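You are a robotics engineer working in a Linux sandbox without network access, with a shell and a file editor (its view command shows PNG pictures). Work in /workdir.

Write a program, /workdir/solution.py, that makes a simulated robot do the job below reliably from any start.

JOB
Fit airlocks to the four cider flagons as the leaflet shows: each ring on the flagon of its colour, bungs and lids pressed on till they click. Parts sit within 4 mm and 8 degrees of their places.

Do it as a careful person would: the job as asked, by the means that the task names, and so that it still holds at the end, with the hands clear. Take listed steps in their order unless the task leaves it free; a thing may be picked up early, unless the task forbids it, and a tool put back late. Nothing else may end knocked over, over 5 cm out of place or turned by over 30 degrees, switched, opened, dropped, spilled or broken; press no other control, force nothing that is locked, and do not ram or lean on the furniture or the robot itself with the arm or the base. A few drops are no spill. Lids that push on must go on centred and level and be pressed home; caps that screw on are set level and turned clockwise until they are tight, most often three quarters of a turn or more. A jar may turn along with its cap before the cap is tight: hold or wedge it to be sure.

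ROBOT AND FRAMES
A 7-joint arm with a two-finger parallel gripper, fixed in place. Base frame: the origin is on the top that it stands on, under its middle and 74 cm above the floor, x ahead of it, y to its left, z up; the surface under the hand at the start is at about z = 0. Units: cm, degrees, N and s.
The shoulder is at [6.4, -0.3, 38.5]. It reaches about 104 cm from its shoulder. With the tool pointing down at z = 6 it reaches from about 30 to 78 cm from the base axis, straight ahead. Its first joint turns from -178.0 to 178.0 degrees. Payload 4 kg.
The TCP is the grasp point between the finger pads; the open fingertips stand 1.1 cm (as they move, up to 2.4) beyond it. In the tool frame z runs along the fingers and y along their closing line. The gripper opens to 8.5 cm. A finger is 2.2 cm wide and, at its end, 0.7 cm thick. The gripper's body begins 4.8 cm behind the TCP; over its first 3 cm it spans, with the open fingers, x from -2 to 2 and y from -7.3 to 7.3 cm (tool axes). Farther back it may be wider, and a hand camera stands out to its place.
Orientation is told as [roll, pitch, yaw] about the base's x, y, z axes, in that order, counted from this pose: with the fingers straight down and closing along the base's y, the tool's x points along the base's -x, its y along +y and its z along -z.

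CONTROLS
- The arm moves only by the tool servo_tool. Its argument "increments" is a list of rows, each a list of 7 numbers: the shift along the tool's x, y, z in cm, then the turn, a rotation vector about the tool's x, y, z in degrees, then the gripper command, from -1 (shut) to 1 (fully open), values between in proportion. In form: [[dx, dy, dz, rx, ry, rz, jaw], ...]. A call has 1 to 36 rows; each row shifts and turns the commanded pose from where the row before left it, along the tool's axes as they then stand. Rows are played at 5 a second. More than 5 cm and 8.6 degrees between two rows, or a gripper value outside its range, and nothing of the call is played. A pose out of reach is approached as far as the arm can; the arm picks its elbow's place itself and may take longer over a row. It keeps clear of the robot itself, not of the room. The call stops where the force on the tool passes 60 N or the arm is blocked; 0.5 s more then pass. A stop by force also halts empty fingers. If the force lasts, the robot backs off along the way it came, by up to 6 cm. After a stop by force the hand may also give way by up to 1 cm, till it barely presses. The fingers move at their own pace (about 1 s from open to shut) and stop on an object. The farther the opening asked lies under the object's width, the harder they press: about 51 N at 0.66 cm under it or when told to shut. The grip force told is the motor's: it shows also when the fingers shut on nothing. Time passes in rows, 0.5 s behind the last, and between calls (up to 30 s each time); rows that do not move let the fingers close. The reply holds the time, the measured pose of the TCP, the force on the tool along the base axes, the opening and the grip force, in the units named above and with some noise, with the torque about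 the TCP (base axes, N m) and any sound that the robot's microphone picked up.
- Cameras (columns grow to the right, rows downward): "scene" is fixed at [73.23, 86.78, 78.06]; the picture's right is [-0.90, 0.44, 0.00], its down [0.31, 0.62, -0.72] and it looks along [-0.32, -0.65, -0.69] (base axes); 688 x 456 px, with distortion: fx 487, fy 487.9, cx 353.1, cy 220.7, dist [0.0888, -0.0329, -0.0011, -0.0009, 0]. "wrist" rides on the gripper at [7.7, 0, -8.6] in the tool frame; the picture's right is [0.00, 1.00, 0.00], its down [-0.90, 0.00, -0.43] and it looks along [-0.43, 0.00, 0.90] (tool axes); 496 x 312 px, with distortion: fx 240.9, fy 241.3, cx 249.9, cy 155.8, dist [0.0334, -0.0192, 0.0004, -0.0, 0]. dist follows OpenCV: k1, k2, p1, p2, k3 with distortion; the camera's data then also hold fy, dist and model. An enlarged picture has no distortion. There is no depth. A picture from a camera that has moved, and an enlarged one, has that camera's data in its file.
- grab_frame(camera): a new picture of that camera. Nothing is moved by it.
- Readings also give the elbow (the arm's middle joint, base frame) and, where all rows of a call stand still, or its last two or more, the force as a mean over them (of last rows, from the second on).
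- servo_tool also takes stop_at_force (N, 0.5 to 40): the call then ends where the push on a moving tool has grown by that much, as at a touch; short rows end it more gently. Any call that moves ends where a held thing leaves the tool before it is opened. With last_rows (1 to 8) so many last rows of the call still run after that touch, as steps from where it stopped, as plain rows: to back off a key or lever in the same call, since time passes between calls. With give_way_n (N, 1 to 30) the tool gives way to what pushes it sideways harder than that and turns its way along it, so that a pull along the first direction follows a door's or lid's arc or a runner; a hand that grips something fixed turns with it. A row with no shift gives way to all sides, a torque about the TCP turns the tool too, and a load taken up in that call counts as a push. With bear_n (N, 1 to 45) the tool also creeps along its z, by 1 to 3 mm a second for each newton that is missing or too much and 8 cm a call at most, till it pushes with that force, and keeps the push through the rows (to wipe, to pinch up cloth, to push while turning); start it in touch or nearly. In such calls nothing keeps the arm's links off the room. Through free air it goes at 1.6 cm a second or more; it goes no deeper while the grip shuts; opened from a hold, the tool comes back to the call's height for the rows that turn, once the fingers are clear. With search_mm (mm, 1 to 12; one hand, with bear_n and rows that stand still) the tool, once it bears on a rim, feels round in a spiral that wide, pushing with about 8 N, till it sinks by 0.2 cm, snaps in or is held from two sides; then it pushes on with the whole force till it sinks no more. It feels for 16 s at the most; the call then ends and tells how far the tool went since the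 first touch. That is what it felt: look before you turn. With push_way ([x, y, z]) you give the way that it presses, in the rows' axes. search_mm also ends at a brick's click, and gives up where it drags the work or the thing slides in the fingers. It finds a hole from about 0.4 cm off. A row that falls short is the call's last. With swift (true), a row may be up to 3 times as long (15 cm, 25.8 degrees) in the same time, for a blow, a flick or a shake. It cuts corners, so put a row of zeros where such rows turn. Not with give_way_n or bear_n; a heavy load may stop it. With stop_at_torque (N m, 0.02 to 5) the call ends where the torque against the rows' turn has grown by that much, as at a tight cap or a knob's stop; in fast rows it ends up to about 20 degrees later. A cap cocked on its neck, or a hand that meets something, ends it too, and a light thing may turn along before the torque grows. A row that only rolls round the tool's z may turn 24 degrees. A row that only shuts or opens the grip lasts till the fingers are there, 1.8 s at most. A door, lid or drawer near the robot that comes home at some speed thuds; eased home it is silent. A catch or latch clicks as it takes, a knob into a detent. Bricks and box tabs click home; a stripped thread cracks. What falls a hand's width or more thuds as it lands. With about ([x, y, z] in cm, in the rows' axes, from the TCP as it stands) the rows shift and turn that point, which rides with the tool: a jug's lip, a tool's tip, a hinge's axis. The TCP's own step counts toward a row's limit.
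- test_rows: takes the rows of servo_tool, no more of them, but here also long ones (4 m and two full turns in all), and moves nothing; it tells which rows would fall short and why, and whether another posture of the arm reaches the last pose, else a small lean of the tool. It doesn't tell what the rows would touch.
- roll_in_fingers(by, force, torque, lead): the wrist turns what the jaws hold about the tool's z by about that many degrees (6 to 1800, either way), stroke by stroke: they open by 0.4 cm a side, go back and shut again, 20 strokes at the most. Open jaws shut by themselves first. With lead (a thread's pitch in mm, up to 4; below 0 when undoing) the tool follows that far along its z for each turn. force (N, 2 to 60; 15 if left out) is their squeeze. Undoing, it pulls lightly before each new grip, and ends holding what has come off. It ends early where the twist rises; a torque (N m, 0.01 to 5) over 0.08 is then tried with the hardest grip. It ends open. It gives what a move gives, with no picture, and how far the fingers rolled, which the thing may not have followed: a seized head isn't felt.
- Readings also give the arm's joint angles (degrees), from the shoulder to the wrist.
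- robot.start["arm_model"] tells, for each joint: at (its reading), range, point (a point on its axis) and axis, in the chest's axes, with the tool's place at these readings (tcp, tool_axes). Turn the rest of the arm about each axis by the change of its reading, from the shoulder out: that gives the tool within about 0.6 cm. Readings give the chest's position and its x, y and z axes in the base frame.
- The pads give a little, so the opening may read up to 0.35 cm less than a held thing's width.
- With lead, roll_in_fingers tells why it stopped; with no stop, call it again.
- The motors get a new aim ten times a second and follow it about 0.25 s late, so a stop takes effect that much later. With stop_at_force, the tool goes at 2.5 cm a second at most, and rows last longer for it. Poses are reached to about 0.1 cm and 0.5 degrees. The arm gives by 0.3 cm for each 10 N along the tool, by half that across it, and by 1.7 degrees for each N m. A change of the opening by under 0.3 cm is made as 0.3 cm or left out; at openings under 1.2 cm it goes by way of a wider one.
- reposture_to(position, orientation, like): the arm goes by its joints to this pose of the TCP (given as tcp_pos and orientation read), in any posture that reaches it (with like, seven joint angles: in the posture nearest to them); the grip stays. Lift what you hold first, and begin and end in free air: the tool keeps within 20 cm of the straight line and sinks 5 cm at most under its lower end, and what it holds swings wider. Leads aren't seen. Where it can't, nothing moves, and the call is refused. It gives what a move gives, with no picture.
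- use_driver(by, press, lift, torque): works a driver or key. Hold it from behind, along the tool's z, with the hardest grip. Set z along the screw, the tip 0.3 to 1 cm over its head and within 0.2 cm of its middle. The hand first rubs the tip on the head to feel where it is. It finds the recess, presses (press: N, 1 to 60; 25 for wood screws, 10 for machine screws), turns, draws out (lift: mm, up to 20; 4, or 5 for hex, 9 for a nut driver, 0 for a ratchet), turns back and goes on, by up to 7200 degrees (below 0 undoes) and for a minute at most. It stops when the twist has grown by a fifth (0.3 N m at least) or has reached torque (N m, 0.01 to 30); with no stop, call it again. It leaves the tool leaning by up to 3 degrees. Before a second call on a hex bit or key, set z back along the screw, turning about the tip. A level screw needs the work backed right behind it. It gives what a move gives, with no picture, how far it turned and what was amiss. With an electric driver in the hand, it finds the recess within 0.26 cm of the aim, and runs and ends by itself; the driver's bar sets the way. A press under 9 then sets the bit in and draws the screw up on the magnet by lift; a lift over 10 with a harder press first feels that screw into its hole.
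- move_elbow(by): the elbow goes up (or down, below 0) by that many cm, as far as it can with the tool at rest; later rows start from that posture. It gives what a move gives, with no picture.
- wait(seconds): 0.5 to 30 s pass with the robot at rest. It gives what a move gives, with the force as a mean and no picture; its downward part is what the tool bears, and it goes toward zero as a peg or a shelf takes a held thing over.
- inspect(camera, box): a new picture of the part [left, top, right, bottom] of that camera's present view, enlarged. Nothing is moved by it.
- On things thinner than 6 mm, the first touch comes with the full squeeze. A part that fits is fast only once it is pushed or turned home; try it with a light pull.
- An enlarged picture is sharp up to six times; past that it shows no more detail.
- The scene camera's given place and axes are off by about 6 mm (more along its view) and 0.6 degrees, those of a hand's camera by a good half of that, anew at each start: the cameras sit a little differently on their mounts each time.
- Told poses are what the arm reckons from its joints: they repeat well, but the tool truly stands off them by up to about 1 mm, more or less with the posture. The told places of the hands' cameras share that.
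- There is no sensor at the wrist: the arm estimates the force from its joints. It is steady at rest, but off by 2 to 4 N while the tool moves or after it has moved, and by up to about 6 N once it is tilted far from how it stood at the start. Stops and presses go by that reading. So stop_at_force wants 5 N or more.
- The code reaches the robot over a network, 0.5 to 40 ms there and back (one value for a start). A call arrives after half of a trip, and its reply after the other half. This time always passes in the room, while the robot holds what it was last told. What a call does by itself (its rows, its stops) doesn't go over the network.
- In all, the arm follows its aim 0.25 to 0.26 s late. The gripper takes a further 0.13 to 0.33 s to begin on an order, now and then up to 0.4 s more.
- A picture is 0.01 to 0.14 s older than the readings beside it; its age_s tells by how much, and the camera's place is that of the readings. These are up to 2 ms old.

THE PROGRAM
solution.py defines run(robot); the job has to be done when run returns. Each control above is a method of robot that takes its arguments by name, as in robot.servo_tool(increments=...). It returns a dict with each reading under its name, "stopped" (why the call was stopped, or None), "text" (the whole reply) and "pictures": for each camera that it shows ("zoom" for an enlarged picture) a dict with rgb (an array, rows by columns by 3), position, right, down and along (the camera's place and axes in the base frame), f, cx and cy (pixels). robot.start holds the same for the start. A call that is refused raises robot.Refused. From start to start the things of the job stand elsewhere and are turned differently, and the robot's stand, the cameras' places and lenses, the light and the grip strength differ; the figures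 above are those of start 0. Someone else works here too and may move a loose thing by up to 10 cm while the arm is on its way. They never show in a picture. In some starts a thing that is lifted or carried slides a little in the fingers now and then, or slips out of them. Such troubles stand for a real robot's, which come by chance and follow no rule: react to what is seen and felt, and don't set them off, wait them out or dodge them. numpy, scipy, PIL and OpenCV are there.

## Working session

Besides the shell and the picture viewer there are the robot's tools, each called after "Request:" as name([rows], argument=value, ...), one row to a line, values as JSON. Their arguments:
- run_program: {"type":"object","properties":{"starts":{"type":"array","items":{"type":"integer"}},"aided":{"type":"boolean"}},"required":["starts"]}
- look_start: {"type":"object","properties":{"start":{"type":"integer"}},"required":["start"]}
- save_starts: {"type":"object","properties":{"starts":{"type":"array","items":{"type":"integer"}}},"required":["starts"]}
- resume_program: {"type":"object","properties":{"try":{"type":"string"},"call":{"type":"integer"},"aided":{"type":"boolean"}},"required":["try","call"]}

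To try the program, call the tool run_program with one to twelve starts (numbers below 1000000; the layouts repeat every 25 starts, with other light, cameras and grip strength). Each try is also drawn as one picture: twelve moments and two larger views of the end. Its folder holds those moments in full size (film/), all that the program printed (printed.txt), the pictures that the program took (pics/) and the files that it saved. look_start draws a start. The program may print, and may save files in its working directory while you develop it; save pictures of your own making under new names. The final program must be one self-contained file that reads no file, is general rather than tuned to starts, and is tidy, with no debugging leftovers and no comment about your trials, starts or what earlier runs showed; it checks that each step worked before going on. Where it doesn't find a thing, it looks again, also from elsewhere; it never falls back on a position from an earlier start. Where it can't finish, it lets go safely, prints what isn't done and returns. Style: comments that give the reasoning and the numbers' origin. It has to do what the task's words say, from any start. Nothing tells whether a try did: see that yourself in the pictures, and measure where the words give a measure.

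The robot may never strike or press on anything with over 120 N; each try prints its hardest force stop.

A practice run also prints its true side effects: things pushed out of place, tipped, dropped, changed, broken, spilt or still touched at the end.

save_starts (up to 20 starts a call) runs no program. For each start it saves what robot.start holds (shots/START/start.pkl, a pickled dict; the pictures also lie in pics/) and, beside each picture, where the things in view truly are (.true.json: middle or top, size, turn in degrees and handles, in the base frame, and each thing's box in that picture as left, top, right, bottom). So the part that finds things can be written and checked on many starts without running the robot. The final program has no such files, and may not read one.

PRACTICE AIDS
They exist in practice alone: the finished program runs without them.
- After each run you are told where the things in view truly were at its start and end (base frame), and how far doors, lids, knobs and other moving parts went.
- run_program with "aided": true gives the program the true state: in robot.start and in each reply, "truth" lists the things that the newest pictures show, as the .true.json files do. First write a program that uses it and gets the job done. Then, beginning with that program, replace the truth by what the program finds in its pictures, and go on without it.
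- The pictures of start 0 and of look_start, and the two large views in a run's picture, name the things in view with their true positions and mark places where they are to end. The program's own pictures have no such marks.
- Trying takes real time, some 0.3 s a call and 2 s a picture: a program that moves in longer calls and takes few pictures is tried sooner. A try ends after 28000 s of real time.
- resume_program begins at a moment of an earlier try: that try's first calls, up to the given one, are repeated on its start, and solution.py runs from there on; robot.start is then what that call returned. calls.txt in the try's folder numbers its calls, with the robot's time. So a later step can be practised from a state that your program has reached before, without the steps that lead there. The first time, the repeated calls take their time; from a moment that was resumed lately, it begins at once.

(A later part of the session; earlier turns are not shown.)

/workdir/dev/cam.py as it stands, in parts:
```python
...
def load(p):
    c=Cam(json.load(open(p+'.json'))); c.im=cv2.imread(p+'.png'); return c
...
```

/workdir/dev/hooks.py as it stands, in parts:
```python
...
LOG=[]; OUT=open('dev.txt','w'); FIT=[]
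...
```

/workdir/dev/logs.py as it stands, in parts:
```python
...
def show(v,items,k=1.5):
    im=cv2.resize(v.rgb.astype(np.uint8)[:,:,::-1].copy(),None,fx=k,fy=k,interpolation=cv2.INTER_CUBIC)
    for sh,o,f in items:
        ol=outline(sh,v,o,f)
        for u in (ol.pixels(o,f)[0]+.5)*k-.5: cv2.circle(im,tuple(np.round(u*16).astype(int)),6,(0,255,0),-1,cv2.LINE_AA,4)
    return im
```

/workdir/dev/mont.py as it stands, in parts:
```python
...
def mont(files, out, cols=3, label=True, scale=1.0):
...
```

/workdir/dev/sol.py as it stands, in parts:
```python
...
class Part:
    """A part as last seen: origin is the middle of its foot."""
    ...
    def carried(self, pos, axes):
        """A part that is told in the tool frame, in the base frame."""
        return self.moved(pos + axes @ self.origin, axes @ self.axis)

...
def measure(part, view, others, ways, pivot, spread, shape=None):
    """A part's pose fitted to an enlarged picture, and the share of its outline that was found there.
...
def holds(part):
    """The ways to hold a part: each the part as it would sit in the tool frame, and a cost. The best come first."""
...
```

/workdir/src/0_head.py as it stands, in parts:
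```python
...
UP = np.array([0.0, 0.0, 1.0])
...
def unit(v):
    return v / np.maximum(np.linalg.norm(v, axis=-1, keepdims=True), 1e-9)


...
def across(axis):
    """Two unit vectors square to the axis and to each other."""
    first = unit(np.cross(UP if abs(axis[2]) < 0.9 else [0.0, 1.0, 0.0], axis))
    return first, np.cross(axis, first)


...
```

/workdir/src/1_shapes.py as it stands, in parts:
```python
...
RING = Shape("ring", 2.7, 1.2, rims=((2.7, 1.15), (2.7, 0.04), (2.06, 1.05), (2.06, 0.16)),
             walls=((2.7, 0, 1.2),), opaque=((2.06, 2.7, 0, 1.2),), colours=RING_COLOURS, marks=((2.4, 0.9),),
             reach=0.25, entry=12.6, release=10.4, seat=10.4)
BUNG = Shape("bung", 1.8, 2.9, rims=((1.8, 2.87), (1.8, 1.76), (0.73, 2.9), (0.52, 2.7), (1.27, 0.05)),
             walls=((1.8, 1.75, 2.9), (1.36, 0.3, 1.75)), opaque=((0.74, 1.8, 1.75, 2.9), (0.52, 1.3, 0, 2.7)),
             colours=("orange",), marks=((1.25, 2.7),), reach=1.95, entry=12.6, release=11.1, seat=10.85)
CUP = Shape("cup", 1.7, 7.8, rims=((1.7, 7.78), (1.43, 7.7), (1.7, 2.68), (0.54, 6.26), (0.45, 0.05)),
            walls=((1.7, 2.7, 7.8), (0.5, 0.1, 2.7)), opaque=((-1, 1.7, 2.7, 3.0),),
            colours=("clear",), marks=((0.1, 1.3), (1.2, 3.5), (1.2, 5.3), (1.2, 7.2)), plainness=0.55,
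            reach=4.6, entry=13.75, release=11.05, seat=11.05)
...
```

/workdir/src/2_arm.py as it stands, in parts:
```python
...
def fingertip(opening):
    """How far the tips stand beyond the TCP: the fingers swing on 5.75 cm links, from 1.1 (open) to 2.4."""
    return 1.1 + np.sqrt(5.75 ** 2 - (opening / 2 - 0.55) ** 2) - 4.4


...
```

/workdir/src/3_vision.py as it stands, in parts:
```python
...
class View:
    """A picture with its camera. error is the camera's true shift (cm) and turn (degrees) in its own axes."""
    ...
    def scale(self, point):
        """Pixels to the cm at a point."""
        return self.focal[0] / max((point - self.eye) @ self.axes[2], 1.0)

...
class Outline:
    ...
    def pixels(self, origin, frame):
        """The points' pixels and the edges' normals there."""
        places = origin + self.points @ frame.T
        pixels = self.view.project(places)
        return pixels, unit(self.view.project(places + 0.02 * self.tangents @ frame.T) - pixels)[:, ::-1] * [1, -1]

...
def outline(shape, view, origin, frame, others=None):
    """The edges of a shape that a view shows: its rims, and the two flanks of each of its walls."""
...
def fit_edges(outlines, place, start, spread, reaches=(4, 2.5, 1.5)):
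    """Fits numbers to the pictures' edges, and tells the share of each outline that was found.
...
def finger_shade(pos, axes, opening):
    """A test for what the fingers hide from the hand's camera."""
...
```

```bash
cd /workdir && cat src/4_bench.py dev/hooks.py dev/build.sh dev/logs.py dev/truth.py dev/mont.py; ls runs; nproc
```

```text
# ---------------------------------------------------------------------------------------------------------
# The bench: the fixed things
# ---------------------------------------------------------------------------------------------------------

def facing_arc(view, colour, places, radius, z):
    """The mean of a colour over the side of a level circle that faces the camera, for many middles (x, y)."""
    towards = view.eye[:2] - places
    a = np.arctan2(towards[..., 1], towards[..., 0])[..., None] + np.radians([-60, -30, 0, 30, 60])
    points = np.stack([places[..., :1] + radius * np.cos(a), places[..., 1:] + radius * np.sin(a), z + 0 * a], -1)
    return sample(view.colour(colour), view.project(points)).mean(-1)


def find_row(views):
    """The row of flagons, roughly: its middle, its bearing, and how plainly it was seen (0 to 1).

    A flagon is a coloured band under a glazed shoulder and neck; the row is four of these, each with another
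    colour, at the tray's pitch.
    """
    step = 0.6
    places = np.stack(np.meshgrid(np.arange(-20, 100, step), np.arange(-80, 80, step), indexing="ij"), -1)
    maps = 0
    for view in views:
        glaze = np.mean([facing_arc(view, "glaze", places, r, z) for r, z in ((4.2, 8.6), (3, 10), (1.9, 11.5))], 0)
        bands = np.stack([facing_arc(view, c, places, *BAND) for c in RING_COLOURS], -1)
        maps = maps + glaze[..., None] * (0.15 + bands) / len(views)
    maps = cv2.dilate(maps.astype(np.float32), np.ones((2, 2)))
    best = (0.0, np.zeros(2), 0.0)
    for bearing in np.arange(0, 180, 1.5):
        shifts = np.round((np.arange(4)[:, None] - 1.5) * FLAGON_PITCH / step * turn("z", bearing)[:2, 0]).astype(int)
        slots = [np.roll(maps, -shift, (0, 1)) for shift in shifts]
        i = np.unravel_index(sum(np.sqrt(slot.max(-1)) for slot in slots).argmax(), maps.shape[:2])
        score = max(np.mean([np.sqrt(slot[i][c]) for slot, c in zip(slots, order)]) for order in permutations(range(4)))
        best = max(best, (float(score), places[i] - step / 2, bearing), key=lambda b: b[0])
    return best[1], best[2], best[0]


def row_places(middle, bearing):
    return np.r_[middle[:2], 0] + (np.arange(4)[:, None] - 1.5) * FLAGON_PITCH * turn("z", bearing)[:, 0]


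def find_necks(view, middle, bearing):
    """The four flagons' places from a picture from above, given the row to within 4 cm and 6 degrees."""
    steps = np.arange(-4, 4.01, 0.1)
    shifts = np.column_stack(grid(steps, steps, [0]))
    best = (0.0, None)
    for turned in np.arange(-6, 6.1, 0.75):
        places = row_places(middle, bearing + turned)
        scores = np.mean([outline(NECK, view, p, np.eye(3)).score(p, np.eye(3), shifts, 1.0) for p in places], 0)
        best = max(best, (float(scores.max()), places + shifts[scores.argmax()]), key=lambda b: b[0])
    return best[1], best[0]


def border(corners):
    """The edges of a flat thing with these corners: points on them, and their directions there."""
    corners = np.array(corners, float)
    sides = np.roll(corners, -1, 0) - corners
    steps = np.linspace(0.04, 0.96, 24)
    return (corners[:, None] + steps[:, None] * sides[:, None]).reshape(-1, 3), np.repeat(unit(sides), len(steps), 0)


def seen_border(view, corners, origin, frame):
    points, tangents = border(corners)
    seen = ~hidden(view, origin + points @ frame.T)
    return Outline(view, points[seen], tangents[seen])


def search_border(view, corners, middle, reach, bearings):
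    """The place and bearing, near those given, at which a flat thing's edges fit a view best, and their score."""
    edges, pixel = Outline(view, *border(corners)), 1 / view.scale(middle)
    for blur in (3.0, 1.2):
        steps = np.arange(-reach, reach + 1e-6, 1.2 * blur * pixel)
        shifts = np.column_stack(grid(steps, steps, [0]))
        scores = np.array([edges.score(middle, turn("z", bearing), shifts, blur) for bearing in bearings])
        i, j = np.unravel_index(scores.argmax(), scores.shape)
        middle, reach, bearings = middle + shifts[j], 8 * pixel, bearings[i] + np.arange(-3, 3.1, 0.5)
    return middle, bearings[len(bearings) // 2], float(scores.max())


def refine_border(views, corners, middle, bearing):
    """The place and bearing of a flat thing, fitted to all the pictures that show a good part of its edges."""
    outlines = [seen_border(view, corners, middle, turn("z", bearing)) for view in views]
    outlines = [o for o in outlines if len(o.points) > 15]
    if not outlines:
        return middle, bearing
    x, _ = fit_edges(outlines, lambda x: [(np.r_[x[:2], 0], turn("z", x[2]))] * len(outlines),
                     np.r_[middle[:2], bearing], [1.5, 1.5, 2], reaches=(12, 7, 3))
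    return np.r_[x[:2], 0], x[2]


def find_leaflet(view, middle, bearing):
    """The middle of the leaflet's foot, its bearing and its score; it faces the row from one side or the other."""
    return max((search_border(view, LEAFLET, np.r_[middle[:2], 0] - 25 * turn("z", side)[:, 1], 16,
                              side + np.arange(-12, 13, 3.0)) for side in (bearing, bearing + 180)), key=lambda f: f[2])


def find_block(view, middle, bearing):
    """The same for the wooden block: the squarest patch of bare wood beside the tray."""
    steps = np.arange(-50, 50.1, 1.0)
    offsets = np.column_stack(grid(steps, steps, [0]))
    offsets = offsets[(np.abs(offsets[:, 0]) > TRAY[0] + 4) | (np.abs(offsets[:, 1]) > TRAY[1] + 4)]
    places = np.r_[middle[:2], 0] + offsets @ turn("z", bearing).T
    top = np.column_stack(grid([-4, -1.5, 1.5, 4], [-4, -1.5, 1.5, 4], [BLOCK_TOP]))
    points, tangents = border(BLOCK)
    normals = Outline(view, points, tangents).pixels(np.r_[middle[:2], 0], turn("z", bearing))[1]
    edges = view.edge(view.project(places[:, None] + points @ turn("z", bearing).T), normals, 3.0).mean(1)
    wood = sample(np.maximum(view.colour("wood"), view.colour("yellow")), view.project(places[:, None] + top)).mean(1)
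    likely = places[np.argsort(-(0.5 + wood) * edges)[:4]]
    return max((search_border(view, BLOCK, p, 2, bearing + np.arange(-45, 45, 5.0)) for p in likely), key=lambda f: f[2])


def read_bands(views, places, others):
    """The colour of each flagon's band: of all ways to deal out the four colours, the one that fits best."""
    votes = np.zeros((4, 4))
    for view, (i, place) in product(views, enumerate(places)):
        band = place + BAND[1] * UP + (FLAGON_RADIUS + 0.5) * unit((view.eye - place) * [1, 1, 0])
        if 25 < angle_between(view.eye - band, UP) and not hidden(view, band[None], others)[0]:
            votes[i] += [facing_arc(view, c, place[:2], *BAND) for c in RING_COLOURS]
    order = max(permutations(range(4)), key=lambda order: np.sqrt(votes[range(4), order]).sum())
    return [RING_COLOURS[c] for c in order]


def calibrate(views, marks):
    """The camera's error and the true places of upright things (shape, origin), from pictures from many sides.

    Only the middles of their outlines count, so the result doesn't hang on their radii.
    """
    level, sights = np.eye(3), []
    for view, (i, (shape, origin)) in product(views, enumerate(marks)):
        top = origin + shape.height * UP
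        if view.frames(view.project(top), 1.2 * shape.radius * view.scale(top)) and angle_between(view.eye - top, UP) < 55:
            found, score = best_shift(shape, view, origin, level, 0.9)
            if score > 0.4:
                x, (share,) = fit_edges([outline(shape, view, found, level)], lambda x: [(np.r_[x, origin[2]], level)],
                                        found[:2], [1, 1], reaches=(1.5, 1.5))
                if share > 0.6:
                    sights.append((view, i, view.project(np.r_[x, top[2]])))
    tops = np.array([origin + shape.height * UP for shape, origin in marks])

    def residuals(x):
        for view in views:
            view.correct(x[:6])
        moved = tops + np.c_[x[7:].reshape(-1, 2), np.full(len(tops), x[6])]
        # A middle is measured to about 0.25 px. The mount is told to about 0.4 cm and degrees, heights to 0.1 cm.
        misses = np.ravel([view.project(moved[i]) - pixel for view, i, pixel in sights]) / 0.25
        return np.r_[np.sign(misses) * np.sqrt(2 * np.log1p(misses ** 2 / 2)), x[:6] / 0.4, x[6] / 0.1, x[7:] / 1.0]

    x = least_squares(residuals, np.zeros(7 + 2 * len(marks))).x
    residuals(x)
    return x[:6], [origin + np.r_[shift, 0] for (_, origin), shift in zip(marks, x[7:].reshape(-1, 2))]


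import pickle,time,traceback
np.set_printoptions(precision=2,suppress=True,linewidth=200)
LOG=[]; OUT=open('dev.txt','w'); FIT=[]
def note(*a):
    print(f"[{FIT[0].arm.reply['t']:.0f}|{len(LOG)}]" if FIT else '',*[round(float(x),2) if isinstance(x,(float,np.floating)) else x for x in a],file=OUT,flush=True)
_wrap=Eyes.wrap
def _logged(self,picture):
    import sys
    fr=sys._getframe(2)
    LOG.append((fr.f_code.co_name,picture,self.arm.pos,self.arm.axes,self.arm.width)); return _wrap(self,picture)
Eyes.wrap=_logged
_str=Arm.straighten
def _s(self,o): note('STRAIGHTEN',self.reply['text'][:600],self.aim,self.reply['stopped']); return _str(self,o)
Arm.straighten=_s
_init=Fitter.__init__
def _i(self,r): _init(self,r); FIT.append(self)
Fitter.__init__=_i
_survey=Fitter.survey
def _sv(self):
    _survey(self); b=self.bench
    note('survey',self.eyes.error,[(x.colour,x.place) for x in b.flagons],[sum(p.shape is s for p in b.loose) for s in PARTS],[(str(p),p.middle.round(1),round(float(p.score),2)) for p in b.loose if p.axis[2]<.9])
Fitter.survey=_sv
_run=run
def run(robot):
    t=time.time()
    try: _run(robot)
    except Exception: note(traceback.format_exc()); print('CRASH')
    f=FIT[0]; note('real',time.time()-t,'cpu',time.process_time())
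    pickle.dump(dict(log=LOG,bench=f.eyes.bench,error=f.eyes.error,necks=[x.place for x in f.bench.flagons]),open('log.pkl','wb'))
#!/bin/bash
cd /workdir; cat src/[0-9]*.py "$@" > solution.py; python3 -m py_compile solution.py; cat src/[0-9]*.py > dev/sol.py
import sys,pickle,time,json; sys.path.insert(0,'/workdir/dev')
import sol
from sol import *
from mont import mont
np.set_printoptions(precision=3,suppress=True,linewidth=170)
def views(path,tag,err=np.zeros(6)):
    d=pickle.load(open(path,'rb'))
    return [View(p,d['bench']['scene' if t=='scene' else 'wrist'],err,None if t=='scene' else finger_shade(pos,ax,w)) for t,p,pos,ax,w in d['log'] if t==tag],d
def show(v,items,k=1.5):
    im=cv2.resize(v.rgb.astype(np.uint8)[:,:,::-1].copy(),None,fx=k,fy=k,interpolation=cv2.INTER_CUBIC)
    for sh,o,f in items:
        ol=outline(sh,v,o,f)
        for u in (ol.pixels(o,f)[0]+.5)*k-.5: cv2.circle(im,tuple(np.round(u*16).astype(int)),6,(0,255,0),-1,cv2.LINE_AA,4)
    return im
import json,glob,numpy as np
KIND={'neck ring':'ring','rubber bung':'bung','airlock cup':'cup','float bell':'bell','airlock lid':'lid'}
def truth(s):
    out={}
    for f in glob.glob(f'/workdir/shots/{s%25}/pics/*.true.json'):
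        for t in json.load(open(f))['things']:
            if t['name'] in KIND: out[(KIND[t['name']],*t['centre'])]=t
    return [(k[0],np.array(k[1:]),t['tilt'],t['yaw']) for k,t in out.items()]
import sys, cv2, numpy as np
def mont(files, out, cols=3, label=True, scale=1.0):
    ims=[cv2.imread(f) if isinstance(f,str) else f for f in files]
    if scale!=1: ims=[cv2.resize(i,None,fx=scale,fy=scale,interpolation=cv2.INTER_AREA if scale<1 else cv2.INTER_CUBIC) for i in ims]
    h=max(i.shape[0] for i in ims); w=max(i.shape[1] for i in ims)
    rows=(len(ims)+cols-1)//cols
    g=np.zeros((rows*h,cols*w,3),np.uint8)
    for k,i in enumerate(ims):
        y,x=divmod(k,cols); g[y*h:y*h+i.shape[0],x*w:x*w+i.shape[1]]=i
        if label and isinstance(files[k],str): cv2.putText(g,files[k].split('/')[-1][:-4],(x*w+3,y*h+12),0,0.4,(0,255,255),1)
    cv2.imwrite(out,g)
if __name__=='__main__':
    mont(sys.argv[4:],sys.argv[1],int(sys.argv[2]),scale=float(sys.argv[3]))
002_start0
003_start0
004_start0
005_start0
005_start7
006_start0
006_start1
006_start11
006_start2
006_start4
006_start5
006_start7
006_start9
007_start0
008_start0
009_start0
009_start4
2
```

```bash
cd /workdir && ls runs/009_start0 | head; cut -c1-260 runs/009_start0/dev.txt | sed 's/stopped in row[^[]*/STOP /' | head -120
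```

```text
calls.txt
dev.txt
film
film.png
log.pkl
pics
printed.txt
solution.py
[91|14] survey [-0.22 -0.39  0.39  0.01 -0.09  0.19] [('green', array([34.47,  2.1 ,  0.  ])), ('yellow', array([41.11,  8.72,  0.  ])), ('blue', array([47.74, 15.36,  0.  ])), ('red', array([54.37, 21.98,  0.  ]))] [4, 4, 3, 4, 4] []
[91|14] plan green ring [ 14.48 -18.57  -0.  ] [0. 0. 1.] 5.0
[109|16] hover green ring [ 14.6 -18.6  -0. ] [-0.03  0.    0.  ] [-0. -0.  1.] 0.77 [-0.38  0.   -0.92]
[119|16] grip None [ 0.05 -0.02 -0.07] 5.37 29.9 [ 0.2 -1.1  1.9]
[132|17] held green ring [-0.08  0.01 -0.11] 0.16 0.86
[132|18] target 4 -1.5 [-0.06 -0.01  0.  ] 0.87
[141|18] down STOP [ 0.07 -0.07  0.12] [-0.7 -0.4  0. ] 5.37 0
[145|19] fitted green ring [ 0.08 -0.06  0.12] [0. 0. 1.] 0.88
[145|19] plan yellow ring [33.06 13.96 -0.  ] [0. 0. 1.] 5.96
[154|21] hover yellow ring [33.19 13.93 -0.  ] [ 0.01 -0.03  0.  ] [0. 0. 1.] 0.99 [-0.38  0.   -0.92]
[164|21] grip None [-0.01  0.06 -0.04] 5.24 23.9 [ 1.1 -1.6 -0.4]
[172|22] held yellow ring [-0.1  -0.02  1.  ] 10.96 0.46
[172|23] target 4 -1.5 [ 0.03 -0.05 -0.  ] 0.82
[181|23] down STOP [0.08 0.09 1.05] [-0.3  0.5  1. ] 5.24 0
[185|24] held yellow ring [ 0.02 -0.09 -1.04] 14.68 0.87
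[185|25] target 4 -1.5 [-0.01 -0.02 -0.01] 0.77
[194|25] down STOP [0.09 0.01 0.1 ] [-0.1  0.4  1.5] 5.24 0
[198|26] fitted yellow ring [0.03 0.02 0.08] [0.   0.01 1.  ] 0.88
[198|26] plan blue ring [17.91 -4.   -0.  ] [0. 0. 1.] 6.8
[205|28] hover blue ring [17.84 -3.79 -0.  ] [-0.02 -0.05  0.  ] [-0. -0.  1.] 0.97 [-0.5   0.   -0.87]
[215|28] grip None [-0.07 -0.06  0.18] 5.37 28.8 [ 0.4 -1.5  0.5]
[224|29] held blue ring [0.19 0.01 0.72] 12.13 0.4
[224|30] target 4 -1.5 [ 0.02  0.08 -0.01] 0.91
[232|30] down STOP [0.05 0.12 0.66] [ 2.2 -0.8  1.8] 5.37 0
[236|31] fitted blue ring [-0.15 -0.03 -0.23] [0.   0.02 1.  ] 0.4
[253|33] plan red ring [ 37.02 -16.63  -0.  ] [0. 0. 1.] 3.21
[259|35] hover red ring [ 37.03 -16.71  -0.  ] [ 0.02 -0.01  0.  ] [0. 0. 1.] 0.96 [ 0.13  0.   -0.99]
[269|35] grip None [-0.12 -0.01  0.2 ] 5.21 19.3 [ 1.  -1.5 -0.1]
[278|36] held red ring [ 0.19 -0.03 -0.05] 0.03 0.95
[278|37] target 4 -1.5 [0.07 0.03 0.01] 0.9
[288|37] down STOP [ 0.03 -0.09  0.13] [ 0.2 -0.6 -0.2] 5.21 0
[292|38] fitted red ring [ 0.07 -0.09  0.11] [ 0.   -0.02  1.  ] 0.67
[292|38] plan bung [35.71 26.23 -0.  ] [0. 0. 1.] 0.92
[297|40] hover bung [35.67 26.1  -0.  ] [ 0.04 -0.05  0.  ] [0. 0. 1.] 1.0 [ 0.13  0.   -0.99]
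[307|40] grip None [ 0.14 -0.01 -0.11] 3.32 16.8 [ 0.2 -2.3  2.7]
[316|41] held bung [-0.16 -0.04  0.11] 0.34 0.58
[316|42] target 4 -1.5 [ 0.09 -0.04  0.01] 0.95
[325|42] down STOP [ 0.06 -0.03 -0.21] [-0.6  0.8  3. ] 3.59 0
[328|43] fitted bung [-0.03  0.04  0.24] [ 0. -0.  1.] 0.94
[336|43] press [ 0.03 -0.01 -0.05] -0.5 1.27 0 top 13.94 STOP ["stopped in row 6: the force on the tool changed by a
[337|43] press [ 0.07 -0.01 -0.06] 4.7 1.27 0 top 13.93 None []
[338|43] press [ 0.07  0.   -0.09] 10.5 1.27 0 top 13.9 None []
[340|43] press [ 0.08  0.01 -0.09] 15.7 1.27 0 top 13.9 None []
[341|43] press [ 0.09  0.01 -0.1 ] 21.2 1.27 0 top 13.89 None []
[342|43] press [ 0.1   0.01 -0.1 ] 26.6 1.27 0 top 13.89 None []
[343|43] press [ 0.1   0.01 -0.11] 32.2 1.32 0 top 13.88 None []
[344|43] press [ 0.1   0.01 -0.11] 37.6 1.32 0 top 13.88 None []
[345|43] press [ 0.08 -0.01 -0.19] 40.4 1.32 0 top 13.8 None ['heard: snap']
[346|43] press [ 0.08  0.   -0.19] 45.6 1.32 0 top 13.8 None []
[348|43] press [ 0.08  0.   -0.19] 52.3 1.35 0 top 13.8 None []
[352|44] fitted bung [-0.   -0.02  0.15] [-0.  0.  1.] 0.98
[352|44] plan bung [49.07 32.81  0.  ] [0. 0. 1.] 0.37
[358|46] hover bung [49.2  32.74  0.  ] [ 0.02 -0.01  0.  ] [ 0. -0.  1.] 0.97 [ 0.  0. -1.]
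[368|46] grip None [-0.08  0.07 -0.12] 3.32 14.1 [ 0.6 -1.9 -0.3]
[376|47] held bung [-0.2  -0.05  0.14] 0.72 0.7
[376|48] target 4 -1.5 [ 0.01  0.05 -0.  ] 0.89
[384|48] down STOP [ 0.18 -0.07  0.8 ] [ 3.1 -1.1  1.7] 3.56 0
[387|49] held bung [ 0.26  0.   -0.25] 0.54 0.82
[387|50] target 4 -1.5 [-0.01 -0.    0.  ] 0.91
[395|50] down STOP [0.01 0.02 0.03] [-1.1  0.2  1.4] 3.56 0
[399|51] fitted bung [ 0.02 -0.03  0.29] [-0.  0.  1.] 0.95
[407|51] press [ 0.02 -0.02 -0.12] 1.2 1.27 0 top 13.92 STOP ["stopped in row 7: the force on the tool changed by as
[408|51] press [ 0.05 -0.01 -0.13] 5.4 1.27 0 top 13.91 None []
[409|51] press [ 0.05 -0.   -0.13] 10.5 1.27 0 top 13.91 None []
[410|51] press [ 0.05 -0.   -0.14] 15.3 1.27 0 top 13.9 None []
[411|51] press [ 0.06  0.01 -0.14] 20.1 1.32 0 top 13.9 None []
[412|51] press [ 0.06  0.01 -0.15] 24.9 1.32 0 top 13.89 None []
[413|51] press [ 0.06  0.02 -0.15] 29.6 1.35 0 top 13.89 None []
[415|51] press [ 0.06  0.02 -0.16] 34.5 1.35 0 top 13.88 None []
[416|51] press [ 0.07  0.02 -0.17] 39.0 1.35 0 top 13.87 None []
[417|51] press [ 0.03 -0.02 -0.27] 40.2 1.35 0 top 13.77 None ['heard: snap']
[418|51] press [ 0.04 -0.   -0.27] 46.3 1.4 0 top 13.77 None []
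[419|51] press [ 0.05  0.01 -0.27] 50.9 1.4 0 top 13.77 None []
[423|52] fitted bung [0.01 0.01 0.13] [0. 0. 1.] 0.96
[423|52] plan bung [54.68 46.38 -0.  ] [0. 0. 1.] 0.6
[431|54] hover bung [54.62 46.23 -0.  ] [ 0.01 -0.02  0.  ] [ 0. -0.  1.] 0.97 [ 0.  0. -1.]
[442|54] grip None [0.06 0.06 0.02] 3.32 15.2 [ 0.3 -1.4 -0.4]
[453|55] held bung [-0.26 -0.05  0.19] 1.24 0.63
[453|56] target 4 -1.5 [-0.12 -0.39  0.  ] 0.38
[459|56] down STOP [0.11 0.03 1.27] [-1.1 -0.4  1.5] 3.51 0
[462|57] held bung [ 0.27 -0.01 -0.31] 1.47 0.79
[462|58] target 4 -1.5 [-0.01 -0.12  0.02] 0.93
[469|58] down STOP [-0.02  0.01 -0.01] [ 2.2 -1.3  1.9] 3.51 0
[473|59] fitted bung [-0.04  0.02  0.3 ] [0. 0. 1.] 0.94
[480|59] press [ 0.04 -0.06 -0.14] 2.2 1.27 0 top 13.91 STOP ["stopped in row 8: the force on the tool changed by as
[482|59] press [ 0.06 -0.06 -0.14] 5.0 1.27 0 top 13.91 None []
[483|59] press [ 0.05 -0.05 -0.15] 9.2 1.27 0 top 13.9 None []
[484|59] press [ 0.07 -0.06 -0.16] 13.6 1.27 0 top 13.89 None []
[485|59] press [ 0.06 -0.06 -0.17] 17.6 1.27 0 top 13.88 None []
[486|59] press [ 0.04 -0.11 -0.26] 20.4 1.32 0 top 13.79 None ['heard: snap']
[487|59] press [ 0.04 -0.11 -0.26] 24.3 1.32 0 top 13.79 None []
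[488|59] press [ 0.04 -0.12 -0.26] 28.6 1.32 0 top 13.79 None []
[490|59] press [ 0.05 -0.12 -0.27] 32.7 1.35 0 top 13.78 None []
[491|59] press [ 0.06 -0.12 -0.27] 37.0 1.35 0 top 13.78 None []
[492|59] press [ 0.06 -0.13 -0.27] 41.1 1.4 0 top 13.78 None []
[493|59] press [ 0.07 -0.13 -0.27] 45.2 1.4 0 top 13.78 None []
[498|60] fitted bung [ 0.01 -0.01  0.17] [0.   0.01 1.  ] 0.94
[544|68] plan bung [56.72  4.96 -0.  ] [0. 0. 1.] 0.37
[548|70] hover bung [56.65  5.   -0.  ] [-0.02 -0.05  0.  ] [-0. -0.  1.] 0.98 [ 0.  0. -1.]
[558|70] grip None [ 0.05  0.02 -0.01] 3.32 16.3 [ 1.2 -2.6  0.1]
[565|71] held bung [-0.22 -0.05  0.15] 0.76 0.6
[565|72] target 4 -1.5 [-0.08 -0.03  0.02] 0.87
[571|72] down STOP [-0.02 -0.    1.14] [-0.2 -1.2 -0.7] 3.56 0
[575|73] held bung [ 0.22 -0.02 -0.25] 0.38 0.8
[575|74] target 4 -1.5 [-0.    0.01  0.01] 0.86
[581|74] down STOP [-0.01 -0.01  0.96] [-0.6 -0.6 -0.1] 3.56 0
[585|75] held bung [0.01 0.01 0.  ] 0.2 0.77
[585|76] target 4 -1.5 [0.   0.02 0.01] 0.83
[591|76] down STOP [0.01 0.03 1.02] [-0.4 -1.1  0.3] 3.56 0
[594|77] held bung [0.04 0.02 0.  ] 0.32 0.79
[594|78] target 4 -1.5 [ 0.01 -0.02  0.01] 0.85
[602|78] down None [0.05 0.04 0.01] [-1.1 -1.   5.1] 3.56 0
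[606|79] fitted bung [0.02 0.02 0.3 ] [-0.  0.  1.] 0.96
[613|79] press [ 0.06  0.03 -0.15] 0.7 1.27 0 top 13.9 STOP ["stopped in row 8: the force on the tool changed by as 
[614|79] press [ 0.09  0.04 -0.16] 3.6 1.27 0 top 13.89 None []
[616|79] press [ 0.09  0.04 -0.16] 7.3 1.27 0 top 13.89 None []
[617|79] press [ 0.09  0.02 -0.17] 10.4 1.27 0 top 13.88 None []
[618|79] press [ 0.1   0.03 -0.17] 14.6 1.27 0 top 13.88 None []
[619|79] press [ 0.1   0.02 -0.17] 17.7 1.27 0 top 13.88 None []
[620|79] press [ 0.1   0.03 -0.18] 21.8 1.27 0 top 13.87 None []
```

```bash
cd /workdir && cut -c1-200 runs/009_start0/dev.txt | grep -v press | sed 's/stopped in row[^[]*/STOP /' | tail -32; cat > /tmp/v.py <<'E'
import sys; sys.path.insert(0,'/workdir/dev')
from logs import *
d=pickle.load(open(sys.argv[1],'rb'))
ims=[]
for i in map(int,sys.argv[3:]):
    t,p,pos,ax,w=d['log'][i-1]
    im=np.ascontiguousarray(p['rgb'][:,:,::-1]); cv2.putText(im,f'{i} {t} w{w}',(3,14),0,.5,(0,255,255),1); ims.append(im)
mont(ims,'/tmp/m.png',int(sys.argv[2]))
E
python3 /tmp/v.py runs/009_start0/log.pkl 3 22 24 29 47 49 56 90 91 92
```

```text
[678|86] down STOP [0.04 0.01 0.23] [ 0.8 -0.9  1.3] 3.
[682|87] fitted cup [0.01 0.01 0.17] [ 0. -0.  1.] 0.88
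[682|87] plan cup [62.66 14.67 -0.  ] [0. 0. 1.] 0.41
[688|89] hover cup [62.66 14.67 -0.  ] [ 0.    0.08 -0.  ] [ 0. -0.  1.] 0.84 [ 0.  0. -1.]
[698|89] grip None [-0.07  0.17 -0.03] 3.27 24.5 [ 0.3 -2.2 -0.5]
[708|90] held cup [-0.7  -0.04  0.23] 3.23 0.58
[708|91] target 4 -1.5 [-0.04  0.09 10.87] 0.97
[714|91] down STOP [-0.05  0.    2.51] [-0.7 -0.3 -0.2] 
[717|92] held cup [ 0.06 -0.01 -0.05] 0.35 0.6
[717|93] target 4 -1.5 [-0.01  0.   10.87] 0.97
[723|93] down STOP [-0.04  0.01  2.55] [0.1 0.4 0.7] 3.2
[726|94] held cup [ 0.02 -0.    0.02] 0.2 0.57
[726|95] target 4 -1.5 [-0.   -0.03 10.87] 0.96
[732|95] down STOP [-0.   -0.05  2.54] [-0.4  0.  -0.3] 
[735|96] held cup [-0.04 -0.01 -0.01] 0.09 0.6
[735|97] target 4 -1.5 [-0.    0.03 10.87] 0.95
[740|97] down STOP [-0.03  0.04  2.53] [-0.5 -0.8 -0.1] 
[742|97] TROUBLE the cup doesn't go on
[742|97] Traceback (most recent call last):
  File "solution.py", line 1496, in run
    try: _run(robot)
         ~~~~^^^^^^^
  File "solution.py", line 1466, in run
    if not fitter.fit(shape, flagon):
           ~~~~~~~~~~^^^^^^^^^^^^^^^
  File "solution.py", line 1440, in fit
    part = self.set_on(flagon)
  File "solution.py", line 1382, in set_on
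    raise Trouble(f"the {self.held} doesn't go on")
<run_path>.Trouble: the cup doesn't go on

[742|97] real 537.72 cpu 38.26
```

View /tmp/m.png

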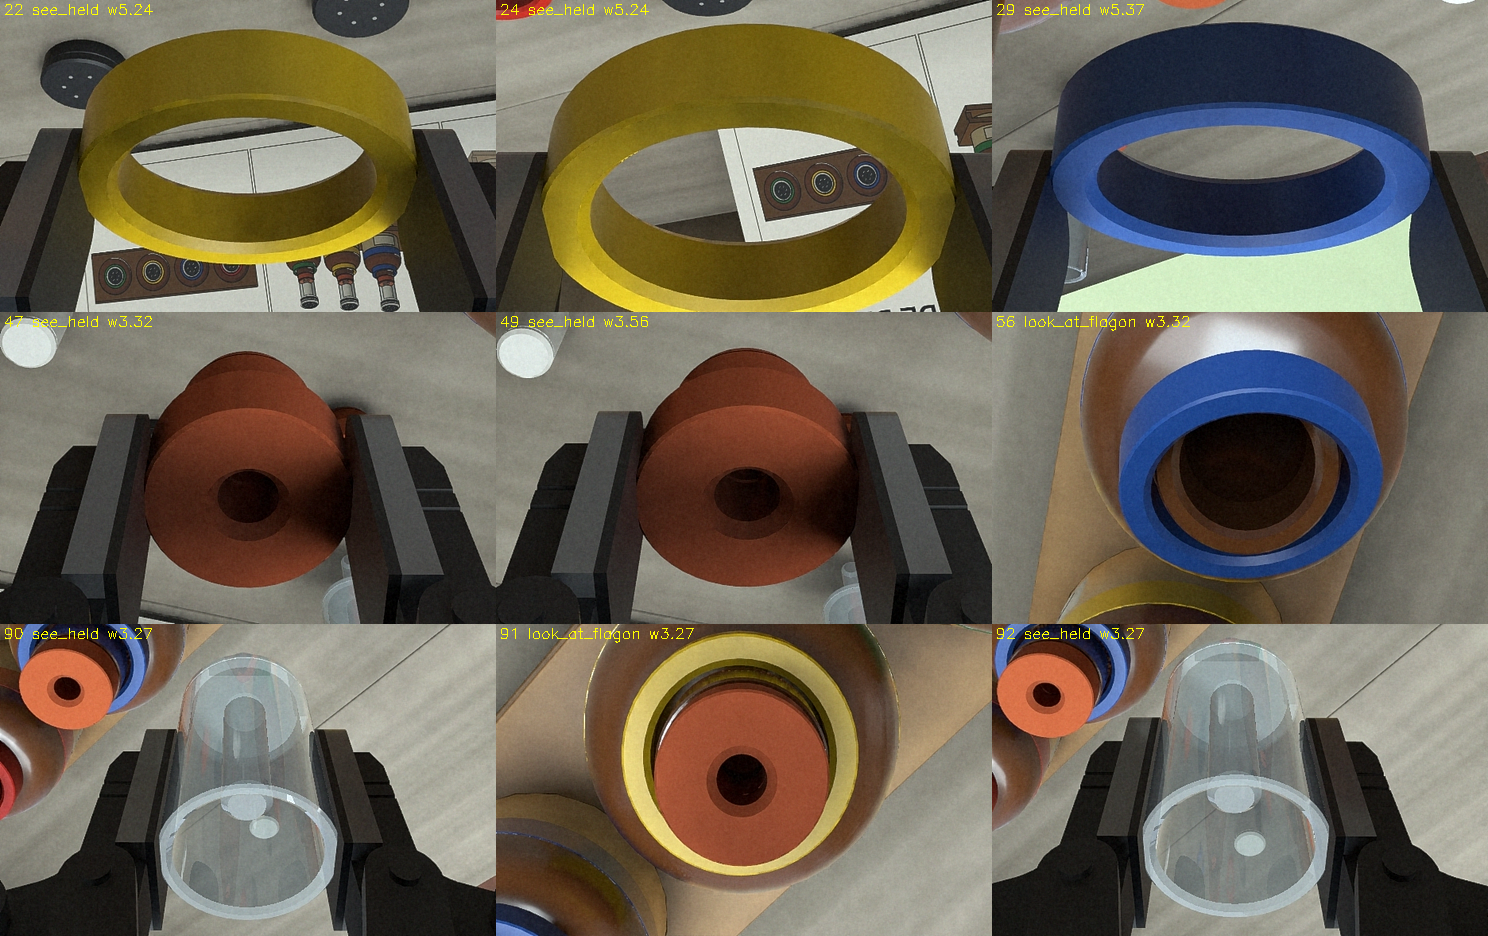

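```bash
cd /workdir
cp /tmp/v.py dev/v.py; cat > /tmp/h.py <<'E'
import sys; sys.path.insert(0,'/workdir/dev')
from logs import *
d=pickle.load(open('runs/009_start0/log.pkl','rb'))
def get(i):
    t,p,pos,ax,w=d['log'][i-1]
    return View(p,d['bench']['wrist'],d['error'],finger_shade(pos,ax,w)),pos,ax,w
ims=[]
for i,sh,sx in ((22,RING,-.38),(29,RING,-.5),(47,BUNG,0),(49,BUNG,0),(90,CUP,0),(85,CUP,0)):
    v,pos,ax,w=get(i)
    held=min((h for h,c in holds(Part(sh,'',np.zeros(3),UP))),key=lambda h:abs(h.axis[0]-sx))
    part=held.carried(pos,ax)
    pads = pos + ax[:, 2] * (fingertip(w) - 0.6)
    seen, share = measure(part, v, None, ax.T[[0, 2, 1]], pads, (0.9, 0.9, 0.15, 16, 0.3))
    print(i,seen.held(pos,ax).origin-held.origin,seen.held(pos,ax).axis,share,v.scale(part.middle))
    im=show(v,[(sh,seen.origin,seen.frame)])
    ol=outline(sh,v,part.origin,part.frame)
    for u in (ol.pixels(part.origin,part.frame)[0]+.5)*1.5-.5: cv2.circle(im,tuple(np.round(u*16).astype(int)),6,(255,0,255),-1,cv2.LINE_AA,4)
    ims.append(im)
mont(ims,'/tmp/m.png',2)
E
python3 /tmp/h.py
```

```text
22 [-0.12  -0.01   0.929] [-0.557 -0.009 -0.83 ] 0.4639299511909485 60.563190978318275
29 [0.336 0.017 0.811] [-0.668  0.003 -0.744] 0.4031389653682709 67.2755908317442
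47 [-0.281 -0.059  0.017] [ 0.011 -0.001 -1.   ] 0.6998752355575562 56.051179159944226
49 [-0.013 -0.054 -0.238] [ 0.    -0.003 -1.   ] 0.8236198425292969 56.48839331818995
90 [-0.512 -0.045  0.206] [ 0.05   0.017 -0.999] 0.5428181886672974 39.343249154925594
85 [-0.583  0.117  0.045] [ 0.134 -0.009 -0.991] 0.9506780505180359 42.22080568818124
```

View /tmp/m.png

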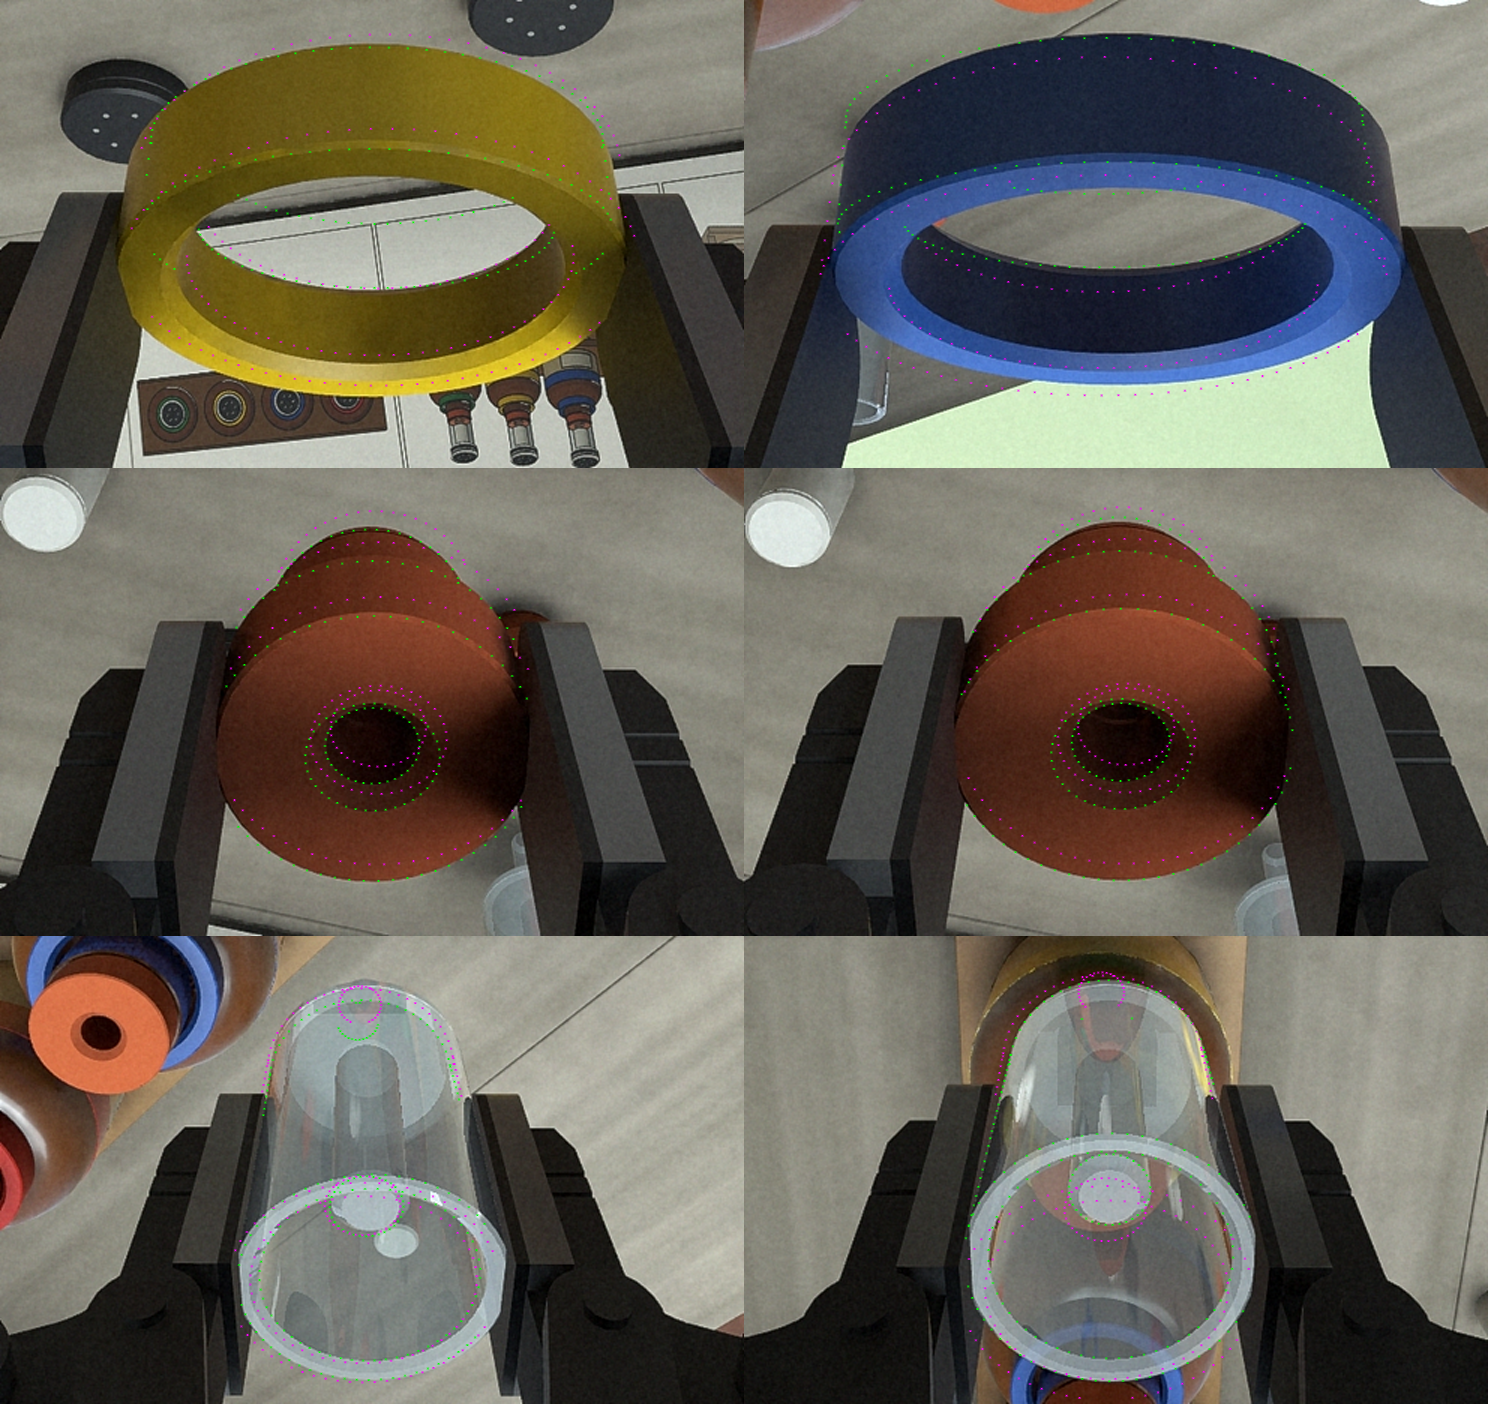

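```bash
cd /workdir && python3 - <<'E'
import json,glob,collections
S=collections.defaultdict(set)
for f in glob.glob('shots/*/pics/*.true.json'):
    for t in json.load(open(f))['things']:
        if t.get('tilt',0)<5: S[t['name']].add(tuple(t['size']))
for k,v in S.items(): print(k,sorted(v)[:6])
print(t)
E
cat > /tmp/h2.py <<'E'
import sys; sys.path.insert(0,'/workdir/dev')
from logs import *
d=pickle.load(open('runs/009_start0/log.pkl','rb'))
def get(i):
    t,p,pos,ax,w=d['log'][i-1]
    return View(p,d['bench']['wrist'],d['error'],finger_shade(pos,ax,w)),pos,ax,w
for i,sh,sx in ((47,BUNG,0),(49,BUNG,0)):
    v,pos,ax,w=get(i)
    held=min((h for h,c in holds(Part(sh,'',np.zeros(3),UP))),key=lambda h:abs(h.axis[0]-sx))
    held.origin=held.origin+[-.01,-.055,-.24]
    part=held.carried(pos,ax); sight=unit(part.origin+2.5*part.axis-v.eye)
    for dd in np.arange(-.5,.55,.1):
        o=part.origin+dd*sight
        e=outline(sh,v,o,part.frame)
        a,b=across(sight)
        x,(s,)=fit_edges([e],lambda x:[(o+x[0]*a+x[1]*b,part.frame)],[0,0],[1,1],(7,4,2,2))
        print(i,round(dd,1),x,round(s,2),len(e.points))
v,*_=get(47); cv2.imwrite('/tmp/m.png',cv2.resize(np.uint8(np.clip(v.rgb[20:300,130:370,::-1]*1.8,0,255)),None,fx=4,fy=4,interpolation=cv2.INTER_CUBIC))
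E
python3 /tmp/h2.py
```

```text
neck ring [(5.2, 5.2, 1.2)]
airlock cup [(3.4, 3.4, 7.8)]
float bell [(2.1, 2.1, 3.3)]
rubber bung [(3.5, 3.5, 2.9)]
airlock lid [(4.1, 4.1, 1.3)]
{'name': 'airlock lid', 'centre': [24.0, -21.6, 0.7], 'size': [4.1, 4.1, 1.3], 'yaw': 58.0, 'tilt': 0, 'foot_top_z': [0.0, 1.3], 'box': [411, 122, 419, 134]}
47 -0.5 [0.045 0.003] 0.34 170
47 -0.4 [ 0.041 -0.001] 0.31 170
47 -0.3 [0.022 0.035] 0.33 170
47 -0.2 [0.017 0.033] 0.35 170
47 -0.1 [0.013 0.024] 0.39 170
47 -0.0 [-0.032  0.019] 0.47 170
47 0.1 [-0.027  0.017] 0.55 170
47 0.2 [-0.019  0.024] 0.53 170
47 0.3 [-0.016  0.029] 0.69 169
47 0.4 [-0.013  0.031] 0.71 169
47 0.5 [-0.012  0.024] 0.65 170
49 -0.5 [-0.017  0.042] 0.33 189
49 -0.4 [-0.013  0.037] 0.35 188
49 -0.3 [-0.015  0.026] 0.45 188
49 -0.2 [-0.01   0.017] 0.62 187
49 -0.1 [-0.007  0.008] 0.7 187
49 -0.0 [-0.005  0.   ] 0.84 187
49 0.1 [-0.004  0.001] 0.77 187
49 0.2 [0.002 0.021] 0.6 188
49 0.3 [0.005 0.029] 0.59 188
49 0.4 [0.01  0.037] 0.48 189
49 0.5 [0.025 0.037] 0.48 189
```

```bash
cd /workdir && cat > /tmp/h2.py <<'E'
import sys; sys.path.insert(0,'/workdir/dev')
from logs import *
d=pickle.load(open('runs/009_start0/log.pkl','rb'))
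def get(i):
    t,p,pos,ax,w=d['log'][i-1]
    return View(p,d['bench']['wrist'],d['error'],finger_shade(pos,ax,w)),pos,ax,w
for i,sh,sx in ((41,BUNG,.13),(47,BUNG,0),(49,BUNG,0),(55,BUNG,0),(57,BUNG,0),(17,RING,-.38),(22,RING,-.38),(24,RING,-.38),(29,RING,-.5),(36,RING,.13),(90,CUP,0),(92,CUP,0),(85,CUP,.13)):
    v,pos,ax,w=get(i)
    held=min((h for h,c in holds(Part(sh,'',np.zeros(3),UP))),key=lambda h:abs(h.axis[0]-sx))
    part=held.carried(pos,ax); best=None
    rng=np.random.default_rng(0)
    for k in range(40):
        def pose(x):
            S=ax@np.diag([1+x[5],1+x[4],1])@ax.T
            R=Rotation.from_rotvec(x[3]*ax[:,1]+x[6]*ax[:,0],degrees=True).as_matrix()
            return part.middle+ax@x[:3]+R@(part.origin-part.middle),S@R@part.frame
        x=np.r_[rng.normal(size=4)*[.15,.05,.2,1.5],0,0,0]
        for rs in ((14,10,7),(5,3,2,2)):
            e=outline(sh,v,*pose(x))
            x,(s,)=fit_edges([e],lambda x:[pose(x)],x,[1,1,1,10,.1,1e-5,1],rs)
        if best is None or s>best[0]: best=(s,x)
    print(i,sh.name,w,round(best[0],2),best[1])
E
python3 /tmp/h2.py
```

```text
41 bung 3.32 0.89 [ 0.074 -0.051 -0.099 -0.478 -0.062  0.     0.013]
47 bung 3.32 0.85 [-0.17  -0.062 -0.091 -0.828 -0.041  0.    -0.069]
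49 bung 3.56 0.87 [-0.131 -0.054 -0.121 -0.969  0.015  0.    -0.159]
55 bung 3.32 0.84 [-0.106 -0.066  0.011 -0.676 -0.053  0.    -0.065]
57 bung 3.51 0.84 [-0.12  -0.06  -0.025 -0.15   0.011  0.    -0.257]
17 ring 5.37 0.88 [-0.132  0.008 -0.166 -0.029 -0.001 -0.     0.287]
22 ring 5.24 0.78 [ 0.249 -0.112 -0.522  2.663 -0.046 -0.    -0.133]
24 ring 5.24 0.84 [-0.116 -0.103 -0.057 -3.464  0.002 -0.     0.68 ]
29 ring 5.37 0.87 [ 0.49   0.124 -0.439  1.826 -0.049  0.    -0.212]
36 ring 5.21 0.96 [ 0.177 -0.04   0.152  0.132  0.    -0.    -0.535]
90 cup 3.27 0.81 [ 0.106  0.109 -0.053 -0.459  0.002  0.     0.007]
92 cup 3.27 0.82 [ 0.136  0.114 -0.089 -0.396  0.002 -0.     0.086]
85 cup 3.35 0.95 [ 0.177  0.079 -0.059 -0.181 -0.006  0.    -0.553]
```

```bash
cd /workdir && cat > /tmp/h2.py <<'E'
import sys; sys.path.insert(0,'/workdir/dev')
from logs import *
def get(i):
    t,p,pos,ax,w=d['log'][i-1]
    return View(p,d['bench']['wrist'],d['error'],finger_shade(pos,ax,w)),pos,ax,w
d=pickle.load(open('runs/009_start0/log.pkl','rb'))
ims=[]
for i,sh,sx in ((47,BUNG,0),(49,BUNG,0),(17,RING,-.38),(22,RING,-.38),(24,RING,-.38),(29,RING,-.5)):
    v,pos,ax,w=get(i)
    held=min((h for h,c in holds(Part(sh,'',np.zeros(3),UP))),key=lambda h:abs(h.axis[0]-sx))
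    part=held.carried(pos,ax); res=[]
    rng=np.random.default_rng(0)
    side=np.cross(ax[:,1],part.axis); B=np.c_[side,ax[:,1],part.axis]
    for k in range(60):
        def pose(x):
            S=B@np.diag([1+x[5],1+x[4],1+x[7]])@B.T
            R=Rotation.from_rotvec(x[3]*ax[:,1]+x[6]*ax[:,0],degrees=True).as_matrix()
            return part.middle+ax@x[:3]+R@S@(part.origin-part.middle),R@S@part.frame
        x=np.r_[rng.normal(size=4)*[.1,.05,0,1.5],rng.normal(size=2)*.02,0,0]; x[2]=-.08
        for rs in ((14,10,7),(5,3,2,2)):
            e=outline(sh,v,*pose(x))
            x,(s,)=fit_edges([e],lambda x:[pose(x)],x,[1,1,1e-4,10,.1,.1,1,.1],rs)
        res.append((s,x))
    res.sort(key=lambda r:-r[0])
    for s,x in res[:2]: print(i,sh.name,w,round(s,2),x)
    ims.append(show(v,[(sh,*pose(res[0][1]))]))
mont(ims[2:],'/tmp/m.png',2)
E
python3 /tmp/h2.py
```

```text
47 bung 3.32 0.89 [-0.231 -0.06  -0.08   3.159 -0.028  0.081  0.031 -0.106]
47 bung 3.32 0.89 [-0.233 -0.06  -0.08   3.215 -0.028  0.082  0.016 -0.108]
49 bung 3.56 0.91 [-0.213 -0.051 -0.08   2.858  0.031  0.081 -0.152 -0.1  ]
49 bung 3.56 0.91 [-0.214 -0.052 -0.08   2.898  0.031  0.081 -0.141 -0.101]
17 ring 5.37 0.97 [-0.177  0.011 -0.08  -1.902  0.009 -0.04   0.33   0.042]
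17 ring 5.37 0.97 [-0.177  0.011 -0.08  -1.888  0.009 -0.04   0.324  0.041]
22 ring 5.24 0.88 [-0.    -0.1   -0.08  -4.176  0.002 -0.114  0.111  0.102]
22 ring 5.24 0.88 [-0.    -0.1   -0.08  -4.208  0.002 -0.115  0.12   0.102]
24 ring 5.24 0.88 [-0.079 -0.106 -0.08  -5.03  -0.001 -0.038  0.837  0.029]
24 ring 5.24 0.88 [-0.078 -0.106 -0.08  -5.051 -0.001 -0.039  0.844  0.029]
29 ring 5.37 0.95 [ 0.28   0.133 -0.08  -1.803 -0.003 -0.064 -0.193  0.031]
29 ring 5.37 0.95 [ 0.281  0.133 -0.08  -1.818 -0.003 -0.064 -0.181  0.031]
```

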